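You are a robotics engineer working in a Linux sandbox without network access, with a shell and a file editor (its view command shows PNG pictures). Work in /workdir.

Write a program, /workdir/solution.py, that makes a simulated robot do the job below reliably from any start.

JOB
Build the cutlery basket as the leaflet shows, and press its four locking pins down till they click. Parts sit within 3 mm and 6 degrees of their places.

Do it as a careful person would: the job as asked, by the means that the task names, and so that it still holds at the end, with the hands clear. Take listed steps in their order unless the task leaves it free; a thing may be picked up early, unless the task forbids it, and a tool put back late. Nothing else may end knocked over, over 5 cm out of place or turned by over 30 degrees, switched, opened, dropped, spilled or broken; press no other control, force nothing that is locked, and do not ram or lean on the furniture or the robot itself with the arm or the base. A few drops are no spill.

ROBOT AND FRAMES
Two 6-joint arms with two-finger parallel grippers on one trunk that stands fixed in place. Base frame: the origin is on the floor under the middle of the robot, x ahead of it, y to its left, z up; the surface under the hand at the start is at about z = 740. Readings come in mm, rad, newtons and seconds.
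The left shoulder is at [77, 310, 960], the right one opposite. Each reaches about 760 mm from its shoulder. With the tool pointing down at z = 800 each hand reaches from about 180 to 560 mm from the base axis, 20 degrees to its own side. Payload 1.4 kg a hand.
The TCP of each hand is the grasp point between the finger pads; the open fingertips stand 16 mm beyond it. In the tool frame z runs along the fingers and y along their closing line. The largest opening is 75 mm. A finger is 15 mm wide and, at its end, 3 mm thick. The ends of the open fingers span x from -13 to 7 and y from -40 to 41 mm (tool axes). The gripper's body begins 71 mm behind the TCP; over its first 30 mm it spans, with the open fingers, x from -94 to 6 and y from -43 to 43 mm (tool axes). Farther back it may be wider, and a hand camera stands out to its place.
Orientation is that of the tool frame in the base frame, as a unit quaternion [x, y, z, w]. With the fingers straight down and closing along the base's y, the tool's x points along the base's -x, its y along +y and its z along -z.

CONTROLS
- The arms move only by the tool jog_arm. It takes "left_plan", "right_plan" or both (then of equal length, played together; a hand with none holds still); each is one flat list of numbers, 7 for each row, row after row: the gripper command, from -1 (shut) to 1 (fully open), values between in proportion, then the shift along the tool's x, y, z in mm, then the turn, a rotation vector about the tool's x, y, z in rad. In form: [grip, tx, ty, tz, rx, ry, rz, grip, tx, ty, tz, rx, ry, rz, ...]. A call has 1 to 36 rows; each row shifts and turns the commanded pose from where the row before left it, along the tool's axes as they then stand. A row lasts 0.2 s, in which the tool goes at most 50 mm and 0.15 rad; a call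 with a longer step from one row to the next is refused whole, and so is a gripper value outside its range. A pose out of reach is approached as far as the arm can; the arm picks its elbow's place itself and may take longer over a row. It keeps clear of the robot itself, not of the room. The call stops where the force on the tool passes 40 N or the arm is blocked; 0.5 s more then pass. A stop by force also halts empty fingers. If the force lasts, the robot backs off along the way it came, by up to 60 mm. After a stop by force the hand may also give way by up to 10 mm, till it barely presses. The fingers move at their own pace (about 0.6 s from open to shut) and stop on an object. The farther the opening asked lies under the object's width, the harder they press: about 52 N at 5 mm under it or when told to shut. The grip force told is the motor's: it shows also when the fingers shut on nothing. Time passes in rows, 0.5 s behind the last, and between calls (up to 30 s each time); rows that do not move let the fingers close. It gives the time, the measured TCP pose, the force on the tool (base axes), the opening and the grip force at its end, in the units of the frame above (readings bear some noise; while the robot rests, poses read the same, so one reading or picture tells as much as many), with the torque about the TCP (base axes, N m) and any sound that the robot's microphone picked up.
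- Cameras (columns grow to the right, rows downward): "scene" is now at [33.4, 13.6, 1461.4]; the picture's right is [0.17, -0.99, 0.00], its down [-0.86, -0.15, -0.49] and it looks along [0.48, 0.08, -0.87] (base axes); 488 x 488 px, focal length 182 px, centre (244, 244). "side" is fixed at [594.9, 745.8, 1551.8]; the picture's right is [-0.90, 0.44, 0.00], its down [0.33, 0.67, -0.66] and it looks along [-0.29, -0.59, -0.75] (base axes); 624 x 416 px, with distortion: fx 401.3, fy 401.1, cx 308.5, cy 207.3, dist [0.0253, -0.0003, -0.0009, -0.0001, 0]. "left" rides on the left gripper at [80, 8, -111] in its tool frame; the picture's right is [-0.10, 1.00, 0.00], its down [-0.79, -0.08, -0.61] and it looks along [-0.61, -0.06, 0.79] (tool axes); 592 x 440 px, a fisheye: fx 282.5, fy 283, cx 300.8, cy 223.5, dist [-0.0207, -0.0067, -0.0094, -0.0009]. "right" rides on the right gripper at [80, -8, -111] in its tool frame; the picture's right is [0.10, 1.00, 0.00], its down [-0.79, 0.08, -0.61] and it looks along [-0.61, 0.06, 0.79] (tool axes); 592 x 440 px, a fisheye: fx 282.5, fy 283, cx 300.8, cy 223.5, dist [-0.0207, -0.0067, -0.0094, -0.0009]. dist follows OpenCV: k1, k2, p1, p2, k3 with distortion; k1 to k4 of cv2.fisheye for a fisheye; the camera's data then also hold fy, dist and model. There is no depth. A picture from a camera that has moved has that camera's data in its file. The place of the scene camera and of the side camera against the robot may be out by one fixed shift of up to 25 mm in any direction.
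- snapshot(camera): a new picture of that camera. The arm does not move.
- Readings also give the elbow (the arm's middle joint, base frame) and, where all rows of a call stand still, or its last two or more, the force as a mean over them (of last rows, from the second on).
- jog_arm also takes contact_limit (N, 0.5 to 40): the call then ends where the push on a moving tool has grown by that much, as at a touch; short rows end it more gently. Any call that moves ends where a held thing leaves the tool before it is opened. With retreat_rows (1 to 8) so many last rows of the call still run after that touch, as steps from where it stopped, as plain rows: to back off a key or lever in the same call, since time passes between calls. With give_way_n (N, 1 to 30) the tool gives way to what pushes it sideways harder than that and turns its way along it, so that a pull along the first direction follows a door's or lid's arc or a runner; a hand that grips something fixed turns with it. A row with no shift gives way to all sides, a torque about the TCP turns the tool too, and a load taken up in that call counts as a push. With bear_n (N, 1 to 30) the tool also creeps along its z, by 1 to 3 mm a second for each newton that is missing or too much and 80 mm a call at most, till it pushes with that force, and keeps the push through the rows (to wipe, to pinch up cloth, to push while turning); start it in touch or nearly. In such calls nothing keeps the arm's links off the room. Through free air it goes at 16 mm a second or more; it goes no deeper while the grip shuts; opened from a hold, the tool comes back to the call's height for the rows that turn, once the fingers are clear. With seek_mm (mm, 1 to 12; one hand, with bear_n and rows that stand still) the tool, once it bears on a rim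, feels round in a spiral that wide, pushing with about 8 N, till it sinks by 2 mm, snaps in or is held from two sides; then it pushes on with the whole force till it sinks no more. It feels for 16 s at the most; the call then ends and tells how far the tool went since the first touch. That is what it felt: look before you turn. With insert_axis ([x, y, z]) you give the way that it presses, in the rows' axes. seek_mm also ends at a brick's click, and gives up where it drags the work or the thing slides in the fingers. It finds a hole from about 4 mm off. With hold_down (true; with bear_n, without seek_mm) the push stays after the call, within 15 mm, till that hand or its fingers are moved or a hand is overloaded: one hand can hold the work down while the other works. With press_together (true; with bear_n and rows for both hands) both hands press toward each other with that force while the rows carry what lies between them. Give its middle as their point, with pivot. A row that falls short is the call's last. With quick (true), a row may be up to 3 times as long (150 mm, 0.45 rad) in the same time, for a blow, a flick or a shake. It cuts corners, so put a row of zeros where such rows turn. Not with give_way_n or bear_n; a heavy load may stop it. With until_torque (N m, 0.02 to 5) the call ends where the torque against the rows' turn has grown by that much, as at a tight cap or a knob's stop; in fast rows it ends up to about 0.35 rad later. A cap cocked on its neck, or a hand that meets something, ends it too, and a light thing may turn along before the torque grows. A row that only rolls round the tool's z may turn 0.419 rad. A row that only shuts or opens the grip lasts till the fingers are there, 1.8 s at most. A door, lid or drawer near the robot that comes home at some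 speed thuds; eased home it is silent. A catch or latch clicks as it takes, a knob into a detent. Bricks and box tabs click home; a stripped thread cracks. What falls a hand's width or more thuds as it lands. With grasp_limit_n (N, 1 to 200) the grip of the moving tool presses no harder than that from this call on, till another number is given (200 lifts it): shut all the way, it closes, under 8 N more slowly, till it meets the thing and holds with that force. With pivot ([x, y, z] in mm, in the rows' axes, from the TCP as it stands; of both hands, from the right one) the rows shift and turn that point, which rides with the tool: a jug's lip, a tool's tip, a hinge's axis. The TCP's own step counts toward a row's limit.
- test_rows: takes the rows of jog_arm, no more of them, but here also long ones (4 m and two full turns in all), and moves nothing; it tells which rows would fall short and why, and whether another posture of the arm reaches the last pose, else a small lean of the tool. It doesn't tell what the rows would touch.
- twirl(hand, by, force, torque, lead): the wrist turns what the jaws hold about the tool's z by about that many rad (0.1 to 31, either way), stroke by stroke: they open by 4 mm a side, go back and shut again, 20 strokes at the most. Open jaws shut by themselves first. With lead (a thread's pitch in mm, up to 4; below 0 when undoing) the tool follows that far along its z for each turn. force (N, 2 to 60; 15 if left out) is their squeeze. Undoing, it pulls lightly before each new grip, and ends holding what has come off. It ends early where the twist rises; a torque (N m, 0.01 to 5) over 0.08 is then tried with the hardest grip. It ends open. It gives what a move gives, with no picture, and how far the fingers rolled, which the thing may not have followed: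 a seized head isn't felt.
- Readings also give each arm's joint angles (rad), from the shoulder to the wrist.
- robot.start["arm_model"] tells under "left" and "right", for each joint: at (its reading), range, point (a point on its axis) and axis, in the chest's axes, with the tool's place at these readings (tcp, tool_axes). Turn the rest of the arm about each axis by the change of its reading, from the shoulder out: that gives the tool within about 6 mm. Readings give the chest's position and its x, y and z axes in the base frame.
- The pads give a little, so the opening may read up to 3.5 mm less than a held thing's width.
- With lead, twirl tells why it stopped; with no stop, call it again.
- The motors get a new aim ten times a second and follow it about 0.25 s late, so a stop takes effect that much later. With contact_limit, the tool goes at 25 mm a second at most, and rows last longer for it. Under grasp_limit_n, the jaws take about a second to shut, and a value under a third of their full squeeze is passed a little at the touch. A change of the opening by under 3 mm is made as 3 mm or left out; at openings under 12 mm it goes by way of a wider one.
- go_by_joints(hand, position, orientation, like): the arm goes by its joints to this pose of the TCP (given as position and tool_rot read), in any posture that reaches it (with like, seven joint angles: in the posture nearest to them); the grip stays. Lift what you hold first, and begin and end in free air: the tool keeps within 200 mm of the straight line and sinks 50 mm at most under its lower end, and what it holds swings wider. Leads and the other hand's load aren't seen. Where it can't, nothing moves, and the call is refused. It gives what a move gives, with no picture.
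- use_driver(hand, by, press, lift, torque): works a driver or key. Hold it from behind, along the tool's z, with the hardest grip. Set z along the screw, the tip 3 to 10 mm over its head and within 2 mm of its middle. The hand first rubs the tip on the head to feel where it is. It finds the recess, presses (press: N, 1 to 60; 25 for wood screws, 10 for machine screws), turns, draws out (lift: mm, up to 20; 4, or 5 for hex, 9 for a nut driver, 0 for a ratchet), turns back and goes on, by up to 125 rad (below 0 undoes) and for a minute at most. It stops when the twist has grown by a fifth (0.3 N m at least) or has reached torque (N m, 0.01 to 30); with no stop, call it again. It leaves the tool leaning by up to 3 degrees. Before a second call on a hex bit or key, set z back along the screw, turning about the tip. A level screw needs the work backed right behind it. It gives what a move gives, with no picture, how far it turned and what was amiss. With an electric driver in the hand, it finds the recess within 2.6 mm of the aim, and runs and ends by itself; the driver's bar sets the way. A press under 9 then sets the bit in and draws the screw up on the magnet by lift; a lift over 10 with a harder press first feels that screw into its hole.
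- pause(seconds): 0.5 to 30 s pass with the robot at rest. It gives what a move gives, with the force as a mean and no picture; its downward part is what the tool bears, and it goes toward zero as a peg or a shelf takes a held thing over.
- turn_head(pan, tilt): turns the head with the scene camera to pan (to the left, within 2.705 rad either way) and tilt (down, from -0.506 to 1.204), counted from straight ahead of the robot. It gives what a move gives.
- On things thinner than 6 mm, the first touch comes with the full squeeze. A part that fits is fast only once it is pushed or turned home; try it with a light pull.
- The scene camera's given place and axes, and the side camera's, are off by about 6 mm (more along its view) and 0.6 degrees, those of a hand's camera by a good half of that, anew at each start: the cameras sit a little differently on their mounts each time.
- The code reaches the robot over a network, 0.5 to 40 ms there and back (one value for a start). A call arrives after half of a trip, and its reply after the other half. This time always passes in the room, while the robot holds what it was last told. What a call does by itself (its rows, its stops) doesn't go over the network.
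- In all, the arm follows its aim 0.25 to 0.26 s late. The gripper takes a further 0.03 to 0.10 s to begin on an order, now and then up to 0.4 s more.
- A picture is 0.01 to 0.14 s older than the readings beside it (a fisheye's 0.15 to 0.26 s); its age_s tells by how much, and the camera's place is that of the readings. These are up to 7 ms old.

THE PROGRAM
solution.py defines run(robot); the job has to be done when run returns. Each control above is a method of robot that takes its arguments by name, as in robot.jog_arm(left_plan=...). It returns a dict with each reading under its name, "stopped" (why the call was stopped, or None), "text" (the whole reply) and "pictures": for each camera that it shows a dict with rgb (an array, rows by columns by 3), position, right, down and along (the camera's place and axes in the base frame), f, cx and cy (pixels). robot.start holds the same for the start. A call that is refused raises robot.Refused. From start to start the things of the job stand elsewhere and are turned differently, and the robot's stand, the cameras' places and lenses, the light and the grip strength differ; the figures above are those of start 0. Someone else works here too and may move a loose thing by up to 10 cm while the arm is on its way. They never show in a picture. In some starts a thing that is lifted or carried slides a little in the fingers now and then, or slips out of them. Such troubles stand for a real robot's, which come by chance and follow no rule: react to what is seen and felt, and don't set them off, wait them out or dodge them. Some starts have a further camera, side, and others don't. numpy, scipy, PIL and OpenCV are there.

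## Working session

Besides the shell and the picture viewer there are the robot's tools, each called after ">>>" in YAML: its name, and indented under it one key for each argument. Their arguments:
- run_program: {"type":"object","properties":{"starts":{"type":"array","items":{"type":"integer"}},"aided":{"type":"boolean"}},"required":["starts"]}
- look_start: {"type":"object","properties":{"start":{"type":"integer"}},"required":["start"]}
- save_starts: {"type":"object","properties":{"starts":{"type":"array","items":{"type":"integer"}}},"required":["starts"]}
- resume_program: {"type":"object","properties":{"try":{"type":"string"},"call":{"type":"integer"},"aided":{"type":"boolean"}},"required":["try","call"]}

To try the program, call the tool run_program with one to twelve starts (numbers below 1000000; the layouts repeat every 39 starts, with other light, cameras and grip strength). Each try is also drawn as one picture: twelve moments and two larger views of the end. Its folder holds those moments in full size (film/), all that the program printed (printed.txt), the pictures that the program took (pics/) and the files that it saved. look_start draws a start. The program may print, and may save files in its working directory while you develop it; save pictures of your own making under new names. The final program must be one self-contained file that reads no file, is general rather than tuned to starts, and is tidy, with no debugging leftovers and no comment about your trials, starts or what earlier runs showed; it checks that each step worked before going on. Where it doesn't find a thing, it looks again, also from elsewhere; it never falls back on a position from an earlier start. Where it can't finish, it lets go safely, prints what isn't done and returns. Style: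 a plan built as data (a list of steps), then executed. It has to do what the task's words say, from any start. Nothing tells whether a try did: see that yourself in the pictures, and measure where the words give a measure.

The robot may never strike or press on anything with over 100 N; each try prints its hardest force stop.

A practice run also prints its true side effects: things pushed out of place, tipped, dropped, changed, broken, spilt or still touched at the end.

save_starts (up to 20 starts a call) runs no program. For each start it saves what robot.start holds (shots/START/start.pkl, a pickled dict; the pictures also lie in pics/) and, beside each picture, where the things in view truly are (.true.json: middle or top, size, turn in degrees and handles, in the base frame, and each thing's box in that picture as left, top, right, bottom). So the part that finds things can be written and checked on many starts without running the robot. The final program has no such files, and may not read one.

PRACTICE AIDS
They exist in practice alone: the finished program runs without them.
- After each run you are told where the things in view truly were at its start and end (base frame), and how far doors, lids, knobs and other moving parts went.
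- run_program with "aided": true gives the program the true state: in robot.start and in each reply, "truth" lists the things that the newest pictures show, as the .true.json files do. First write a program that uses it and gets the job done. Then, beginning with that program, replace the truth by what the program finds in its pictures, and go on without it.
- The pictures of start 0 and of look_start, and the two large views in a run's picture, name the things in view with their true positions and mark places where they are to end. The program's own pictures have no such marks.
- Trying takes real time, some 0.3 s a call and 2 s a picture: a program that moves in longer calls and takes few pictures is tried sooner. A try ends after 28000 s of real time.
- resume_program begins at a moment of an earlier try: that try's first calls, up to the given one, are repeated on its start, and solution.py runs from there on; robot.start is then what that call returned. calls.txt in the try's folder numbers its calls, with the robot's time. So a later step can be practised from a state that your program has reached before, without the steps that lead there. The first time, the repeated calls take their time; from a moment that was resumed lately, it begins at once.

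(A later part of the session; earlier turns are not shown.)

```bash
cd /workdir; ls; ls src dev runs | head -120; wc -l src/*.py; cat dev/build.sh
```

```text
dev
pics
runs
shots
solution.py
src
start0
tr.py
tr2.py
dev:
Ts.pkl
Ts2.pkl
Ts3.pkl
arm0.py
build.sh
ds.py
ex0.py
ex1.py
ex2.py
ex3.py
exlib.py
fing.pkl
fing0.py
fing1.py
found.pkl
geo0.py
geo1.py
geo2.py
kin.py
mont.py
sol.py
t1.pkl
t1.py
t2.py
t3.py
t4.py
t5.py
t6.py
t7.py
t8.py
t9.py
t_kin.py
views.pkl

runs:
003_start0
005_start0
006_start1
006_start10
006_start12
006_start18
006_start2
006_start24
006_start28
006_start34
006_start4
006_start5
006_start6
006_start9
007_start0
008_start0
009_start0

src:
a_base.py
b_models.py
c_view.py
d_world.py
e_find.py
  198 src/a_base.py
  218 src/b_models.py
  188 src/c_view.py
  203 src/d_world.py
  213 src/e_find.py
 1020 total
#!/bin/bash
cd /workdir; cat src/[a-z]_*.py > dev/sol.py; cp dev/sol.py solution.py; for f in "$@"; do cat $f >> solution.py; done
```

```bash
cd /workdir; cat src/a_base.py src/b_models.py
```

```text
"""Builds the cutlery basket: dividers, corner posts, top rail and locking pins.

The arms' readings are only roughly true, so everything is measured with the hand
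cameras.  A Kalman filter holds the poses of all things, of the parts in the fingers and
the errors of both arms, and fits the things' edges to every picture.  Lengths are in mm.
"""
import itertools
from dataclasses import dataclass

import cv2
import numpy as np
from scipy.spatial.transform import Rotation

TABLE = 740.0
X, Y, Z = np.eye(3)
DEG = np.pi / 180


class Trouble(Exception):
    """A step did not work out."""


# ---------------------------------------------------------------- poses

def rot(vector):
    vector = np.array(vector, float)
    return Rotation.from_rotvec(vector.reshape(-1, 3)).as_matrix().reshape(vector.shape + (3,))


def rotvec(matrix):
    return Rotation.from_matrix(np.array(matrix)).as_rotvec()


def frame(axes=np.eye(3), origin=(0, 0, 0)):
    axes, origin = np.asarray(axes, float), np.asarray(origin, float)
    pose = np.zeros(np.broadcast_shapes(axes.shape[:-2], origin.shape[:-1]) + (4, 4))
    pose[..., :3, :3], pose[..., :3, 3], pose[..., 3, 3] = axes, origin, 1
    return pose


def at(x=0.0, y=0.0, z=0.0, yaw=0.0):
    return frame(rot(Z * yaw), (x, y, z))


def turned(vector):
    return frame(rot(vector))


def moved(pose, step):
    return frame(origin=step) @ pose


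def inverse(pose):
    return np.linalg.inv(pose)


def apply(pose, points):
    return np.asarray(points, float) @ np.swapaxes(pose[..., :3, :3], -1, -2) + (
        pose[..., None, :3, 3] if pose.ndim > 2 else pose[:3, 3])


def yaw_of(pose):
    return np.arctan2(pose[1, 0], pose[0, 0])


def wrap(angle, period=2 * np.pi):
    return (angle + period / 2) % period - period / 2


def norm(vectors):
    return np.linalg.norm(vectors, axis=-1)


def unit(vectors):
    vectors = np.asarray(vectors, float)
    return vectors / (norm(vectors)[..., None] + 1e-12)


def dot(a, b):
    return (a * b).sum(-1)


def angle_between(a, b):
    return np.arccos(np.clip(dot(unit(a), unit(b)), -1, 1))


def along(axis, origin=(0, 0, 0)):
    """Frames whose z is the given axis."""
    axis = unit(axis)
    side = unit(np.cross(np.where(abs(axis[..., 2:]) > 0.9, -X, Z), axis))
    return frame(np.stack([np.cross(side, axis), side, axis], -1), origin)


def adjoint(pose):
    """Turns a small motion in a frame's own axes into one about the base's origin."""
    axes, origin = pose[:3, :3], pose[:3, 3]
    return np.block([[axes, np.cross(origin, axes.T).T], [np.zeros((3, 3)), axes]])


def between(a, b, shares):
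    shares = np.asarray(shares, float)[:, None]
    turn = rotvec(a[:3, :3].T @ b[:3, :3])
    return frame(a[:3, :3] @ rot(shares * turn), a[:3, 3] + shares * (b[:3, 3] - a[:3, 3]))


def combos(*lists):
    return np.array(list(itertools.product(*lists)), float)


# ---------------------------------------------------------------- kinematics

MIRROR = np.diag([1.0, -1.0, 1.0, 1.0])
SHOULDER = np.array([60.0, -300.0, 960.1])
SHOULDER_OUT, UPPER_ARM, WRIST, HAND, TCP_OFFSET = 20.0, 264.0, 74.0, 166.3, 44.0
FOREARM, FOREARM_BEND = np.hypot(245, 60), np.arctan2(60, 245)
JOINT_LOW = np.array([-2.583, -1.536, 0.40, -1.536, 0.035, -2.059])
JOINT_HIGH = np.array([3.019, 2.059, 3.054, 1.536, 3.107, 2.059])


def sided(side, pose):
    """The left arm is the mirror image of the right one."""
    return MIRROR @ pose @ MIRROR if side == "left" else pose


def wrist_axes(swing, pitch, lean):
    out = np.stack([np.cos(swing), np.sin(swing), 0 * swing], -1)
    across = np.cross(Z, out)
    ahead = np.sin(pitch)[..., None] * out + np.cos(pitch)[..., None] * Z
    hinge = np.cross(across, ahead)
    sin, cos = np.sin(lean)[..., None], np.cos(lean)[..., None]
    return out, across, ahead, np.stack([hinge, sin * across - cos * ahead, sin * ahead + cos * across], -1)


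def chain(side, q):
    """The tool's pose, and a point and the axis of each joint."""
    q = np.moveaxis(np.asarray(q, float), -1, 0)
    out, across, ahead, axes = wrist_axes(q[0], q[1] + q[2] + q[3], q[4])

    def link(length, angle):
        return length * (np.sin(angle)[..., None] * out + np.cos(angle)[..., None] * Z)

    shoulder = SHOULDER + SHOULDER_OUT * out
    elbow = shoulder + link(UPPER_ARM, q[1])
    wrist = elbow + link(FOREARM, q[1] + q[2] - FOREARM_BEND)
    centre = wrist + WRIST * ahead
    tool = axes @ rot(q[5][..., None] * Z)
    pose = frame(tool, centre + HAND * tool[..., 2] + TCP_OFFSET * tool[..., 0])
    points = np.stack([SHOULDER + 0 * out, shoulder, elbow, wrist, centre, centre], -2)
    hinges = np.stack([Z + 0 * out, across, across, across, axes[..., 0], axes[..., 2]], -2)
    if side == "left":
        points, hinges = points * [1, -1, 1], hinges * [-1, 1, -1]
    return sided(side, pose), points, hinges


def forward(side, q):
    return chain(side, q)[0]


def joint_motions(side, q):
    """The motion about the base's origin that each joint gives (6 by 6)."""
    _, points, hinges = chain(side, q)
    return np.hstack([np.cross(points, hinges), hinges]).T


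def solve_joints(side, pose):
    """Joint angles for tool poses, and how far (rad) they keep from the joints' ends."""
    pose = sided(side, pose)
    tool_x, tool_z = pose[..., :3, 0], pose[..., :3, 2]
    centre = pose[..., :3, 3] - HAND * tool_z - TCP_OFFSET * tool_x - SHOULDER
    swing = np.arctan2(centre[..., 1], centre[..., 0])
    out = np.stack([np.cos(swing), np.sin(swing), 0 * swing], -1)
    pitch = np.arctan2(dot(tool_z, out), tool_z[..., 2]) % (2 * np.pi)
    lean = np.arccos(np.clip(dot(tool_z, np.cross(Z, out)), -1, 1))
    axes = wrist_axes(swing, pitch, lean)[3]
    roll = np.arctan2(dot(tool_x, axes[..., 1]), dot(tool_x, axes[..., 0]))
    reach = dot(centre, out) - SHOULDER_OUT - WRIST * np.sin(pitch)
    rise = centre[..., 2] - WRIST * np.cos(pitch)
    cos = (reach ** 2 + rise ** 2 - UPPER_ARM ** 2 - FOREARM ** 2) / (2 * UPPER_ARM * FOREARM)
    bend = np.arccos(np.clip(cos, -1, 1))
    lift = np.arctan2(reach, rise) - np.arctan2(FOREARM * np.sin(bend), UPPER_ARM + FOREARM * np.cos(bend))
    elbow = bend + FOREARM_BEND
    q = np.stack([swing, lift, elbow, pitch - lift - elbow, lean, roll], -1)
    return q, np.minimum(q - JOINT_LOW, JOINT_HIGH - q).min(-1) - np.maximum(cos - 1, 0)


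def gravity_loads(side, q):
    """The weight's torque on each joint, in rough units (kg m)."""
    pose, points, hinges = chain(side, q)
    elbow, wrist, centre = (points[..., i, :] for i in (2, 3, 4))
    masses = [(2, 1.3, (points[..., 1, :] + elbow) / 2), (3, 1.0, (elbow + wrist) / 2), (4, 0.45, (wrist + centre) / 2),
              (6, 0.8, centre + 60 * pose[..., :3, 2] + 8 * pose[..., :3, 0])]
    loads = np.zeros(np.shape(q))
    for joints, mass, place in masses:
        torque = dot(np.cross(place[..., None, :] - points, -Z), hinges)
        loads[..., :joints] += mass / 1000 * torque[..., :joints]
    return loads


# ---------------------------------------------------------------- the things' shapes

BLUE, YELLOW, RED, WHITE, GREY, STEEL, DARK = range(7)

BASKET_HALF, BASKET_HIGH, WALL, FLOOR = np.array([140.0, 105.0]), 70.0, 6.0, 4.0
CORNERS = combos((-126, 126), (-91, 91))
LONG_SLOTS, SHORT_SLOTS = (-33.2, 33.2), (-67.25, 0.0, 67.25)
DIVIDER_HIGH, DIVIDER_THICK = 76.0, 4.0
RAIL_HIGH, RAIL_BAR = 14.0, 15.5
POST_LONG, POST_RADIUS, SPIGOT_RADIUS, BORE_RADIUS = 71.0, 11.4, 7.5, 4.0
POST_FOOT, POST_HEAD = 12.0, 13.0
PIN_LONG, PIN_RADIUS, HEAD_RADIUS, HEAD_HIGH = 98.0, 3.5, 11.8, 15.5
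TRAY_HALF, TRAY_FLOOR, TRAY_RIM = np.array([170.4, 135.5]), 4.0, 11.0
RACK_HALF, RACK_HOLES = 93.7, (-75.0, -25.0, 25.0, 75.0)
POST_RACK_Y, POST_RACK_HIGH, PIN_RACK_Y, PIN_RACK_HIGH = 27.5, 21.0, -27.0, 44.0
CLIP_ROWS = (-90.0, -45.0, 0.0, 45.0, 90.0)
LEAFLET_WIDE, LEAFLET_HIGH, LEAFLET_LEAN = 420.0, 297.0, 35 * DEG


class Shape:
    """Boxes and upright cylinders that fill a thing, and points on its edges.

    An edge point holds its place, its tangent, the normals of the two faces that meet
    there, its colour, and whether it also shows where it is no outline (the first face
    is then the brighter one)."""

    def __init__(self, colour):
        self.colour = colour
        self.solids = np.zeros((0, 8))
        self.edges = np.zeros((0, 14))
        self.barrels = []

    def solid(self, low, high, round_=False, colour=None):
        low, high = np.minimum(low, high), np.maximum(low, high)
        row = [*(low + high) / 2, *(high - low) / 2, round_, self.colour if colour is None else colour]
        self.solids = np.vstack([self.solids, row])

    def _add(self, places, tangents, first, second, colour, crease):
        columns = np.broadcast_arrays(places, tangents, first, second)
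        tags = np.tile([self.colour if colour is None else colour, crease], (len(places), 1))
        self.edges = np.vstack([self.edges, np.hstack([*columns, tags])])

    def line(self, a, b, first, second, step=5.0, colour=None, crease=False):
        a, b = np.array(a, float), np.array(b, float)
        count = max(1, round(norm(b - a) / step))
        shares = (np.arange(count) + 0.5)[:, None] / count
        self._add(a + shares * (b - a), unit(b - a), first, second, colour, crease)

    def ring(self, centre, radius, first=Z, hole=False, count=16, colour=None, crease=False):
        angles = np.arange(count) * 2 * np.pi / count
        out = np.stack([np.cos(angles), np.sin(angles), 0 * angles], -1)
        self._add(centre + radius * out, np.cross(Z, out), first, -out if hole else out, colour, crease)

    def oblong(self, centre, half, first=Z, hole=False, cut=(5, 5), **look):
        for sign, (out, run, k) in itertools.product((-1, 1), ((X, Y, 0), (Y, X, 1))):
            middle, reach = centre + sign * half[k] * out, (half[1 - k] - cut[k]) * run
            self.line(middle - reach, middle + reach, first, out * (-sign if hole else sign), **look)

    def barrel(self, low, high, radius, xy=(0, 0), colour=None, step=4.0, fill=True):
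        colour = self.colour if colour is None else colour
        count = max(1, round((high - low - 2) / step))
        heights = low + 1 + (np.arange(count) + 0.5) / count * (high - low - 2)
        self.barrels += [(*xy, z, radius, colour) for z in heights]
        if fill:
            self.solid((xy[0] - radius, xy[1] - radius, low), (xy[0] + radius, xy[1] + radius, high), True, colour)

    def outline(self, eye):
        """The edge points that show from a place, each with the way out of its face."""
        place, tangent, first, second = (self.edges[:, i:i + 3] for i in (0, 3, 6, 9))
        sight = unit(eye - place)
        a, b = dot(first, sight), dot(second, sight)
        crease = self.edges[:, 13] > 0
        shows = np.where(crease, a > 0.12, (a * b < 0) | ((np.minimum(a, b) < 0.03) & (np.maximum(a, b) > 0)))
        out = np.where((a > b)[:, None] | crease[:, None], second, first)
        rows = np.hstack([place, tangent, out, self.edges[:, 12:13], (crease & (b > 0))[:, None]])[shows]
        if self.barrels:
            barrels = np.array(self.barrels)
            away = (eye - barrels[:, :3]) * [1, 1, 0]
            cos = np.minimum(barrels[:, 3] / (norm(away) + 1e-9), 1)[:, None]
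            for sign in (-1, 1):
                out = cos * unit(away) + sign * np.sqrt(1 - cos ** 2) * np.cross(Z, unit(away))
                sides = np.hstack([barrels[:, :3] + barrels[:, 3:4] * out, Z + 0 * out, out, barrels[:, 4:], 0 * cos])
                rows = np.vstack([rows, sides[cos[:, 0] < 0.9]])
        return rows


def frame_shape(high, wall):
    """What basket and rail share: four walls, and corner blocks with a hole in each."""
    shape = Shape(BLUE)
    x, y = BASKET_HALF
    for sign in (-1, 1):
        shape.solid((-112, sign * (y - wall), 0), (112, sign * y, high))
        shape.solid((sign * (x - wall), -77, 0), (sign * x, 77, high))
    shape.oblong(high * Z, BASKET_HALF, crease=True)
    shape.oblong(high * Z, BASKET_HALF - wall, hole=True, cut=(30 - wall, 30 - wall), crease=True)
    for corner in CORNERS:
        sx, sy = np.sign(corner)
        shape.solid((*corner - 14, 0), (*corner + 14, high))
        shape.ring((*corner, high), 7.45, hole=True, crease=True)
        shape.line((sx * 112, sy * 81, high), (sx * 112, sy * (y - wall - 1), high), Z, -sx * X, 4, crease=True)
        shape.line((sx * 116, sy * 77, high), (sx * (x - wall - 1), sy * 77, high), Z, -sy * Y, 4, crease=True)
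    return shape


def basket_shape():
    shape = frame_shape(BASKET_HIGH, WALL)
    shape.solid((*-BASKET_HALF, 0), (*BASKET_HALF, FLOOR))
    shape.oblong(0.7 * Z, BASKET_HALF - 0.5, -Z, step=10)
    for corner in CORNERS:
        shape.barrel(0, BASKET_HIGH, 5, np.sign(corner) * (BASKET_HALF - 5), step=6, fill=False)
    return shape


def divider_shape(length, colour, notches):
    shape = Shape(colour)
    half, thick = length / 2, DIVIDER_THICK / 2
    shape.solid((-half, -thick, 0), (half, thick, DIVIDER_HIGH))
    ends = [-half, *(x + side * 5 for x in notches for side in (-1, 1)), half]
    for sign in (-1, 1):
        for a, b in zip(ends[::2], ends[1::2]):
            shape.line((a + 2, sign * thick, DIVIDER_HIGH), (b - 2, sign * thick, DIVIDER_HIGH), Z, sign * Y, 6)
        shape.line((-half + 4, sign * thick, 0), (half - 4, sign * thick, 0), -Z, sign * Y, 10)
        for end in (-1, 1):
            shape.line((end * half, sign * thick, 4), (end * half, sign * thick, DIVIDER_HIGH - 2), end * X, sign * Y, 4)
        shape.line((sign * half, -1.2, DIVIDER_HIGH), (sign * half, 1.2, DIVIDER_HIGH), Z, sign * X, 0.6)
    return shape


def post_shape():
    """The origin is at the middle."""
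    shape = Shape(GREY)
    end = POST_LONG / 2
    shape.barrel(POST_FOOT - end, end - POST_HEAD, POST_RADIUS, step=3)
    for sign, spigot in ((-1, POST_FOOT), (1, POST_HEAD)):
        shape.barrel(*sorted((sign * (end - spigot), sign * (end - 2))), SPIGOT_RADIUS, step=2.5, fill=False)
        shape.solid((-SPIGOT_RADIUS, -SPIGOT_RADIUS, 0), (SPIGOT_RADIUS, SPIGOT_RADIUS, sign * (end - 1)), True)
        shape.ring(sign * (end - spigot) * Z, POST_RADIUS, sign * Z, count=20)
        shape.ring(sign * (end - 1) * Z, SPIGOT_RADIUS - 0.6, sign * Z)
        shape.ring(sign * end * Z, BORE_RADIUS, sign * Z, hole=True, count=12, crease=True)
    return shape


def pin_shape():
    """The origin is at the tip."""
    shape = Shape(RED)
    neck = PIN_LONG - HEAD_HIGH
    shape.barrel(2, neck, PIN_RADIUS, colour=STEEL, step=3)
    shape.barrel(neck, PIN_LONG - 2, HEAD_RADIUS, step=2.5)
    shape.ring(neck * Z, HEAD_RADIUS, -Z, count=28)
    shape.ring((PIN_LONG - 2) * Z, HEAD_RADIUS, count=28)
    shape.ring(0.7 * Z, PIN_RADIUS - 0.7, -Z, count=12, colour=STEEL)
    return shape


def tray_shape(racks):
    shape = Shape(DARK)
    x, y = TRAY_HALF
    shape.solid((-x, -y, 0), (x, y, TRAY_FLOOR))
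    for sign in (-1, 1):
        shape.solid((-x, sign * (y - 4), 0), (x, sign * y, TRAY_RIM))
        shape.solid((sign * (x - 4), -y, 0), (sign * x, y, TRAY_RIM))
    shape.oblong(TRAY_RIM * Z, TRAY_HALF, cut=(20, 20), step=12)
    for y, half, high, hole in racks:
        shape.solid((-RACK_HALF, y - half, 0), (RACK_HALF, y + half, high), colour=WHITE)
        shape.oblong(np.array([0, y, high]), (RACK_HALF, half), colour=WHITE, crease=True)
        for x in RACK_HOLES:
            shape.ring((x, y, high), hole, hole=True, count=12, colour=WHITE, crease=True)
    return shape


def leaflet_shape():
    """The origin is at the middle of the lower edge; z runs up the sheet, x into it."""
    shape = Shape(WHITE)
    half = LEAFLET_WIDE / 2
    shape.solid((0, -half, 0), (30, half, LEAFLET_HIGH))
    for z, out in ((0, -Z), (LEAFLET_HIGH, Z)):
        shape.line((0, -half, z), (0, half, z), -X, out, 8, crease=True)
    for sign in (-1, 1):
        shape.line((0, sign * half, 0), (0, sign * half, LEAFLET_HIGH), -X, sign * Y, 8, crease=True)
    return shape


SHAPES = {
    "basket": basket_shape(),
    "rail": frame_shape(RAIL_HIGH, RAIL_BAR),
    "long divider": divider_shape(266, YELLOW, SHORT_SLOTS),
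    "short divider": divider_shape(196, WHITE, ()),
    "post": post_shape(),
    "pin": pin_shape(),
    "rail tray": tray_shape([(POST_RACK_Y, 18.3, POST_RACK_HIGH, 8.4), (PIN_RACK_Y, 15.6, PIN_RACK_HIGH, 4.9)]),
    "divider tray": tray_shape([]),
    "leaflet": leaflet_shape(),
}

# The right hand's fingers in tool axes, y counting outward from the pad: the back's outline, and the pad's far edge.
FINGER_BACKS = {-1: [(6.4, 0, 14.2), (7.8, 2.1, 12), (7.7, 5.05, -4.7), (8, 6.7, -14.6), (7.5, 22.3, -51.4), (5.3, 23.95, -62)],
                1: [(5.8, 0, 15.3), (8.1, 1.2, 11.35), (8, 4.35, -6.2), (8.2, 5.85, -15), (8.2, 22.7, -55.5), (8, 22.9, -62.4)]}
FINGER_PADS = {-1: [(-17.3, 0.5, 4.4), (-37, 1.5, -20.5)], 1: [(-17.6, 0.4, 4.4), (-44, 1.3, -30)]}


def finger_lines(side, opening):
    for sign in (-1, 1):
        way = sign if side == "right" else -sign
        yield way, *(np.array(line[sign]) * [1, way, 1] + way * opening / 2 * Y for line in (FINGER_BACKS, FINGER_PADS))


def fingers_shape(side, opening):
    shape = Shape(DARK)
    to_camera = unit(X - Z)
    for way, back, pad in finger_lines(side, opening):
        shape.line(back[0], back[1], to_camera, Z, 1.0, crease=True)
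        for a, b in zip(back[1:], back[2:]):
            shape.line(a, b, to_camera, way * Y, 2.5, crease=True)
        if opening > 18:
            shape.line(*pad, to_camera, -way * Y, 3.0, crease=True)
    return shape
```

```bash
cd /workdir; cat src/c_view.py src/d_world.py
```

```text
# ---------------------------------------------------------------- pictures

def nudged(pose, step):
    return pose @ frame(rot(step[3:]), step[:3])


def root_of(cov):
    values, vectors = np.linalg.eigh(cov)
    return vectors * np.sqrt(np.maximum(values, 1e-14))


def tint(rgb, colour):
    """How much pixels have of a colour."""
    red, green, blue = rgb[..., 0], rgb[..., 1], rgb[..., 2]
    if colour == BLUE:
        return blue - red
    if colour == YELLOW:
        return (red + green) / 2 - blue
    if colour == RED:
        return red - green
    return rgb.min(-1) if colour == WHITE else -rgb.max(-1)


class Solids:
    """Boxes and cylinders, each with its pose."""

    def __init__(self, placed):
        placed = [(shape.solids, pose) for shape, pose in placed]
        self.rows = np.vstack([np.zeros((0, 8))] + [rows for rows, _ in placed])
        self.axes = np.vstack([np.zeros((0, 3, 3))] + [np.tile(pose[:3, :3], (len(rows), 1, 1)) for rows, pose in placed])
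        self.centres = np.vstack([np.zeros((0, 3))] + [apply(pose, rows[:, :3]) for rows, pose in placed])
        self.halves, self.round = self.rows[:, 3:6], self.rows[:, 6] > 0

    def _local(self, points):
        flat = points.reshape(-1, 3) @ self.axes.transpose(1, 0, 2).reshape(3, -1)
        return flat.reshape(points.shape[:-1] + self.centres.shape) - np.einsum("si,sij->sj", self.centres, self.axes)

    def hide(self, eye, points, margin=0.0):
        """Which points lie behind a solid."""
        start = self._local(eye)
        way = self._local(points) - start + 1e-9
        halves = self.halves + margin
        first, second = (-halves - start) / way, (halves - start) / way
        enter, leave = np.minimum(first, second).max(-1), np.maximum(first, second).min(-1)
        square = dot(way[..., :2], way[..., :2])
        middle = -dot(start[..., :2], way[..., :2]) / square
        spread = middle ** 2 - (dot(start[..., :2], start[..., :2]) - halves[:, 0] ** 2) / square
        spread = np.sign(spread) * np.sqrt(abs(spread))
        enter = np.where(self.round, np.maximum(enter, middle - spread), enter)
        leave = np.where(self.round, np.minimum(leave, middle + spread), leave)
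        return ((enter < leave) & (leave > 0) & (enter < 1)).any(-1)

    def distance(self, points):
        """How far points are from the nearest solid."""
        local = abs(self._local(points))
        gaps = local - self.halves
        gaps[..., self.round, 0] = norm(local[..., self.round, :2]) - self.halves[self.round, 0]
        gaps[..., self.round, 1] = -1e3
        return (norm(np.maximum(gaps, 0)) + np.minimum(gaps.max(-1), 0)).min(-1, initial=1e3)


@dataclass
class Fit:
    """A shape fitted to a picture: the step from the guess, and what the edges tell of it."""
    step: np.ndarray
    weight: np.ndarray
    pull: np.ndarray
    points: int = 0
    support: float = 0.0
    used: bool = False


class View:
    """A picture from a hand's fisheye camera."""
    STEP = 0.5

    def __init__(self, picture):
        self.rgb = cv2.GaussianBlur(np.asarray(picture["rgb"], np.float32), (0, 0), 0.6)
        self.focal = np.array([picture["f"], picture["fy"]])
        self.centre = np.array([picture["cx"], picture["cy"]])
        self.dist = picture["dist"]
        self.pose = np.eye(4)
        rows, columns = np.indices(self.rgb.shape[:2])
        self.lens = (np.hypot(columns - self.centre[0], rows - self.centre[1]) < 277).astype(np.float32)
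        self.lens[:2] = self.lens[-2:] = self.lens[:, :2] = self.lens[:, -2:] = 0
        self.free = self.lens

    def project(self, points):
        """Pixels of points that are given in the camera's frame."""
        radius = np.hypot(points[..., 0], points[..., 1]) + 1e-9
        angle = np.minimum(np.arctan2(radius, points[..., 2]), 1.25)
        bent = angle * np.polyval([*self.dist[::-1], 1], angle * angle)
        return self.centre + self.focal * points[..., :2] * (bent / radius)[..., None]

    def pixels(self, points):
        return self.project(apply(inverse(self.pose), points))

    @staticmethod
    def sample(image, pixels):
        flat = pixels.reshape(-1, 2).astype(np.float32)
        padded = np.vstack([flat, np.zeros((-len(flat) % 256 or 256, 2), np.float32)]).reshape(-1, 256, 2)
        values = cv2.remap(image, padded, None, cv2.INTER_LINEAR)
        return values.reshape((-1,) + image.shape[2:])[:len(flat)].reshape(pixels.shape[:-1] + image.shape[2:])

    def outline(self, shape, pose, others, mask):
        """A shape's edge points in sight: pixel, normal, pixels per step of the pose, and their rows."""
        eye = self.pose[:3, 3]
        local = inverse(pose) @ self.pose
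        rows = shape.outline(local[:3, 3])
        place, tangent, out = rows[:, :3], rows[:, 3:6], rows[:, 6:9]
        sight = unit(local[:3, 3] - place)
        across = np.cross(sight, tangent)
        steep = norm(across) > 0.2
        across = unit(across) * np.sign(dot(across, out))[:, None]
        pixel, ahead, aside = (self.project(apply(inverse(local), p)) for p in (place, place + tangent / 4, place + across / 4))
        normal = unit((ahead - pixel)[:, ::-1] * [1, -1])
        gain = 4 * dot(aside - pixel, normal)
        normal *= np.sign(gain)[:, None]
        keep = steep & (self.sample(mask, pixel) > 0.99)
        probe = apply(pose, place + 0.4 * across + 1.5 * sight)
        keep[keep] = ~Solids([(shape, pose)]).hide(eye, probe[keep], -0.1)
        keep[keep] = ~others.hide(eye, probe[keep], 0.6)
        slopes = abs(gain)[:, None] * np.hstack([across, np.cross(place, across)])
        return pixel[keep], normal[keep], slopes[keep], rows[keep]

    def edges_near(self, pixel, normal, colours, reach, mask):
        """For each offset along the normals, the nearest edge of the right look and its strength."""
        offsets = np.arange(-reach - 2, reach + 2.1, self.STEP)
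        places = pixel[:, None] + offsets[:, None] * normal[:, None]
        rgb = self.sample(self.rgb, places)
        contrast = np.zeros((len(pixel), len(offsets) - 6))
        slope = np.zeros_like(contrast)
        for colour in np.unique(colours):
            mine = colours == colour
            line = rgb[mine]
            inside, outside = line[:, :-6], line[:, 6:]
            if colour in (GREY, STEEL):
                slope[mine] = norm(line[:, 2:-4] - line[:, 4:-2])
                plain = np.clip((0.42 - np.ptp(inside, axis=-1) / (inside.max(-1) + 20)) / 0.12, 0, 1)
                contrast[mine] = 2.4 * slope[mine] * plain / (np.maximum(inside, outside).mean(-1) + 25)
            else:
                amount = tint(line, colour)
                slope[mine] = amount[:, 2:-4] - amount[:, 4:-2]
                level = np.maximum(abs(amount[:, :-6]), abs(amount[:, 6:]))
                coloured = np.clip(amount[:, :-6] / (inside.max(-1) + 15) / 0.15 - 1, 0, 1) if colour < WHITE else 1
                contrast[mine] = 2 * slope[mine] * coloured / (level + 25)
        left, middle, right = slope[:, :-2], slope[:, 1:-1], slope[:, 2:]
        strength = np.clip((contrast[:, 1:-1] - 0.07) / 0.2, 0, 1)
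        peak = (middle >= left) & (middle > right) & (strength > 0) & (self.sample(mask, places[:, 4:-4]) > 0.99)
        place = offsets[4:-4] + self.STEP * (right - left) / (2 * np.maximum(2 * middle - left - right, 1e-6))
        index = np.arange(peak.shape[1])
        before = np.maximum.accumulate(np.where(peak, index, -999), axis=1)
        after = np.minimum.accumulate(np.where(peak, index, 999)[:, ::-1], axis=1)[:, ::-1]
        nearest = np.clip(np.where(index - before < after - index, before, after), 0, index[-1])
        return np.take_along_axis(place * peak, nearest, 1), np.take_along_axis(strength * peak, nearest, 1)

    def fit(self, shape, pose, cov, others, mask=None):
        """Fits a shape's edges, starting from a pose that is known as well as cov tells."""
        mask = self.free if mask is None else mask
        root, found, dice = root_of(cov), np.zeros(6), np.random.default_rng(0)
        for spread in (1.0, 0.25, 0.0):
            pixel, normal, slopes, rows = self.outline(shape, nudged(pose, root @ found), others, mask)
            if len(pixel) < 6:
                return Fit(np.zeros(6), np.zeros((6, 6)), np.zeros(6))
            gains = slopes @ root
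            doubt = spread * np.percentile(norm(gains), 80)
            reach = int(np.clip(3 * doubt + 3, 3, 50))
            places, strengths = self.edges_near(pixel, normal, rows[:, 9], reach, mask)
            tries = found + 1.3 * spread * dice.normal(size=(int(np.clip(10 * doubt, 1, 70)), 6))
            tries[0] = found
            products = (gains[:, :, None] * gains[:, None]).reshape(-1, 36)
            points = np.arange(len(pixel))
            worth = min(1.0, 60 / len(pixel))
            for blur in np.geomspace(max(1.2, 0.7 * doubt), 0.7, 9 if spread else 4):
                shifts = (tries - found) @ gains.T
                index = np.clip(np.rint((shifts + reach) / self.STEP).astype(int), 0, places.shape[1] - 1)
                edge = places[points, index]
                near = strengths[points, index] * np.exp(-0.5 * ((edge - shifts) / (1.3 * blur)) ** 2)
                weights = near * worth / blur ** 2
                pulls = (weights * (edge + gains @ found)) @ gains
                tries = np.linalg.solve((weights @ products).reshape(-1, 6, 6) + np.eye(6), pulls[..., None])[..., 0]
            best = np.argmax(worth * near.sum(1) - 0.4 * dot(tries, tries))
            guess, found = root @ found, tries[best]
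        weights = weights[best]
        return Fit(root @ found, slopes.T @ (weights[:, None] * slopes), (weights * (edge[best] + slopes @ guess)) @ slopes,
                   len(pixel), near[best].mean())


# ---------------------------------------------------------------- the filter

# How far an arm may be out: the joints' zeros, their sag under weight, the arm's foot and the tool's
# place; then the rest, which changes slowly with posture, and the gears' play, which changes fast.
ARM_DOUBT = np.array([[0.008, 0.01, 0.006, 0.037, 0.022, 0.04], [0, 0.007, 0.005, 0.1, 0.2, 0],
                      [8.5, 2, 1, 0.005, 0.012, 0.001], [0.7, 0.5, 3.5, 0.001, 0.002, 0.005],
                      [0.7, 0.7, 0.5, 0.003, 0.0035, 0.002], [0.0024, 0.0006, 0.0006, 0.001, 0.001, 0.001]])
DRIFT_TRAVEL, PLAY_TRAVEL = 0.6, 0.015
MOUNT_DOUBT = np.array([2.2, 2.2, 3.8, 0.005, 0.005, 0.005])
EDGE_DOUBT = np.diag(np.repeat([0.15, 0.0007], 3) ** 2)
MIDDLE = np.array([400.0, 0.0, 750.0])


def doubts(level, height, tilt, yaw):
    return np.array([level, level, height, tilt, tilt, yaw])


class Thing:
    """Its pose is given in the base frame or, while a hand holds it, in that tool's frame."""

    def __init__(self, kind, pose, index, base):
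        self.kind, self.shape, self.own_pose, self.index = kind, SHAPES[kind], pose, index
        self.base, self.hand = base, None
        self.fit = None

    @property
    def pose(self):
        return self.hand.tool() @ self.own_pose if self.hand else self.own_pose

    @property
    def place(self):
        return self.pose[:3, 3]

    def rides_on(self, other):
        return self is other or (self.base is not None and self.base.rides_on(other))


class Hand:
    """What is known of an arm: its readings, and how far the truth lies from them."""

    def __init__(self, side, world, start):
        self.side, self.world = side, world
        self.errors = np.zeros(ARM_DOUBT.size)
        self.index, self.mount_index = world.grow(ARM_DOUBT.ravel()), world.grow(MOUNT_DOUBT)
        self.joints = np.delete(start[side + "_joint angles"], 2)
        self.read(start)
        picture = start["pictures"][side]
        axes = rot(rotvec(np.transpose([picture["right"], picture["down"], picture["along"]])))
        self.mount = inverse(forward(side, self.joints)) @ frame(axes, picture["position"])
        world.hands.append(self)
        slopes = np.zeros((3, len(world.cov)))
        slopes[:, self.index] = self.error_terms(np.array([0.3, 0.4, 1.5, 1.1, np.pi / 2, 0]))[:3]
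        world.update(slopes, np.eye(3) / 3.5 ** 2, np.zeros(3))

    def read(self, reply):
        pose = forward(self.side, np.delete(reply[self.side + "_joint angles"], 2))
        pose[:3, 3] = reply[self.side + "_position"]
        joints = solve_joints(self.side, pose)[0]
        travel = abs(joints - self.joints)
        kept = np.exp(-np.concatenate([np.full(6, norm(travel) / DRIFT_TRAVEL), travel / PLAY_TRAVEL]))
        self.errors[-12:] *= kept
        self.world.fade(self.index[-12:], kept, ARM_DOUBT[-2:].ravel())
        self.joints, self.opening = joints, max(0.0, reply[self.side + "_opening"])
        self.read_pose, self.terms = pose, self.error_terms(joints)

    def error_terms(self, joints):
        """The TCP's shift and the tool's turn that each of the arm's errors gives."""
        pose, motions = forward(self.side, joints), joint_motions(self.side, joints)
        here = adjoint(frame(origin=pose[:3, 3]))
        return np.linalg.solve(here, np.hstack([motions, motions * gravity_loads(self.side, joints),
                                                adjoint(frame(origin=MIDDLE)), adjoint(pose), here, motions]))

    def tool(self):
        error = self.terms @ self.errors
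        return frame(rot(error[3:]) @ self.read_pose[:3, :3], self.read_pose[:3, 3] + error[:3])

    def as_read(self, pose):
        """What the arm will read when its tool is truly at this pose."""
        read = pose
        for _ in range(2):
            error = self.error_terms(solve_joints(self.side, read)[0]) @ self.errors
            read = frame(rot(-error[3:]) @ pose[:3, :3], pose[:3, 3] - error[:3])
        return read

    def camera(self):
        return self.tool() @ self.mount

    def motion(self, of_camera=False):
        """How the tool or the camera moves with the filter's state."""
        motion = np.zeros((6, len(self.world.cov)))
        motion[:, self.index] = adjoint(frame(origin=self.tool()[:3, 3])) @ self.terms
        if of_camera:
            motion[:, self.mount_index] = adjoint(self.camera())
        return motion

    def mask(self, view):
        """The part of a picture that the gripper leaves free."""
        covered = np.zeros(view.lens.shape, np.uint8)
        for way, back, pad in finger_lines(self.side, self.opening):
            corners = np.vstack([back, pad[0] + 2.2 * (pad[1] - pad[0]), pad[0], back[0] - 19 * X])
            outline = view.project(apply(inverse(self.mount), corners))
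            cv2.fillPoly(covered, [np.rint(outline).astype(np.int32)], 1)
            covered[int(outline[len(back) - 1, 1]):, 105:495] = 1
        return view.lens * (cv2.dilate(covered, np.ones((7, 7), np.uint8)) == 0)


class World:
    """The poses of all things and the arms' errors, with their joint covariance."""

    def __init__(self):
        self.cov = np.zeros((0, 0))
        self.things, self.hands = [], []

    def grow(self, sigmas):
        index = len(self.cov) + np.arange(len(sigmas))
        self.cov = np.pad(self.cov, (0, len(sigmas)))
        self.cov[index, index] = np.square(sigmas)
        return index

    def fade(self, index, kept, sigmas):
        self.cov[index] *= kept[:, None]
        self.cov[:, index] *= kept
        self.cov[index, index] += (1 - kept ** 2) * sigmas ** 2

    def of(self, *kinds):
        return [thing for thing in self.things if thing.kind in kinds]

    def solids(self, without=()):
        return Solids([(thing.shape, thing.pose) for thing in self.things if thing not in without])

    def motion(self, thing):
        motion = thing.hand.motion() if thing.hand else np.zeros((6, len(self.cov)))
        motion[:, thing.index] = adjoint(thing.pose)
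        return motion

    def _tie(self, thing, pose, motion, sigmas):
        """From now on the thing's error is that motion, and a doubt of its own."""
        link = np.eye(len(self.cov))
        link[thing.index] = np.linalg.solve(adjoint(pose), motion)
        self.cov = link @ self.cov @ link.T
        self.cov[thing.index, thing.index] += np.square(sigmas)

    def add(self, kind, pose, sigmas, base=None):
        thing = Thing(kind, pose, self.grow(np.zeros(6)), base)
        self.things.append(thing)
        self.put(thing, pose, sigmas, base)
        return thing

    def put(self, thing, pose, sigmas, base=None):
        """Forgets where a thing was; it is now believed to be at this pose, resting on base."""
        self._tie(thing, pose, self.motion(base) if base else np.zeros((6, len(self.cov))), sigmas)
        thing.own_pose, thing.base, thing.hand = pose, base, None

    def hand_over(self, thing, hand, sigmas, base=None):
        """A hand takes the thing, or with None lets go of it."""
        pose = thing.pose
        self._tie(thing, pose, self.motion(thing) - (hand.motion() if hand else 0), sigmas)
        thing.own_pose, thing.hand, thing.base = inverse(hand.tool()) @ pose if hand else pose, hand, base

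    def loosen(self, thing, sigmas):
        """The thing may have moved by so much, with all that rests on it."""
        spread = np.zeros((len(self.cov), 6))
        for rider in self.things:
            if rider.rides_on(thing):
                spread[rider.index] = adjoint(inverse(rider.pose) @ thing.pose) * sigmas
        self.cov += spread @ spread.T

    def update(self, slopes, weight, pull):
        """Takes in a measurement of slopes @ state, given by its normal equations."""
        cross = self.cov @ slopes.T
        gain = cross @ np.linalg.inv(np.eye(len(pull)) + weight @ slopes @ cross)
        self.cov -= gain @ weight @ cross.T
        self.cov = (self.cov + self.cov.T) / 2
        step = gain @ pull
        for thing in self.things:
            thing.own_pose = nudged(thing.own_pose, step[thing.index])
        for hand in self.hands:
            hand.errors += step[hand.index]
            hand.mount = nudged(hand.mount, step[hand.mount_index])

    def match(self, hand, view, shape, pose, motion, others, mask=None, least=0.35):
        """Fits a shape to a picture and, where enough of its edges show, learns from that."""
        view.pose = hand.camera()
        slopes = np.linalg.solve(adjoint(pose), motion - hand.motion(of_camera=True))
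        fit = view.fit(shape, pose, slopes @ self.cov @ slopes.T + EDGE_DOUBT, others, mask)
        if fit.points >= 12 and fit.support > least + 2.5 / fit.points:
            soften = np.linalg.inv(np.eye(6) + fit.weight @ EDGE_DOUBT)
            self.update(slopes, soften @ fit.weight, soften @ fit.pull)
            fit.used = True
        return fit

    def see_fingers(self, hand, view):
        view.pose = hand.camera()
        held = Solids([(thing.shape, thing.pose) for thing in self.things if thing.hand is hand])
        self.match(hand, view, fingers_shape(hand.side, hand.opening), hand.tool(), hand.motion(), held, view.lens, 0.45)
        view.free = hand.mask(view)

    def see(self, hand, view, things):
        for thing in things:
            thing.fit = self.match(hand, view, thing.shape, thing.pose, self.motion(thing), self.solids([thing]))
        view.pose = hand.camera()
```

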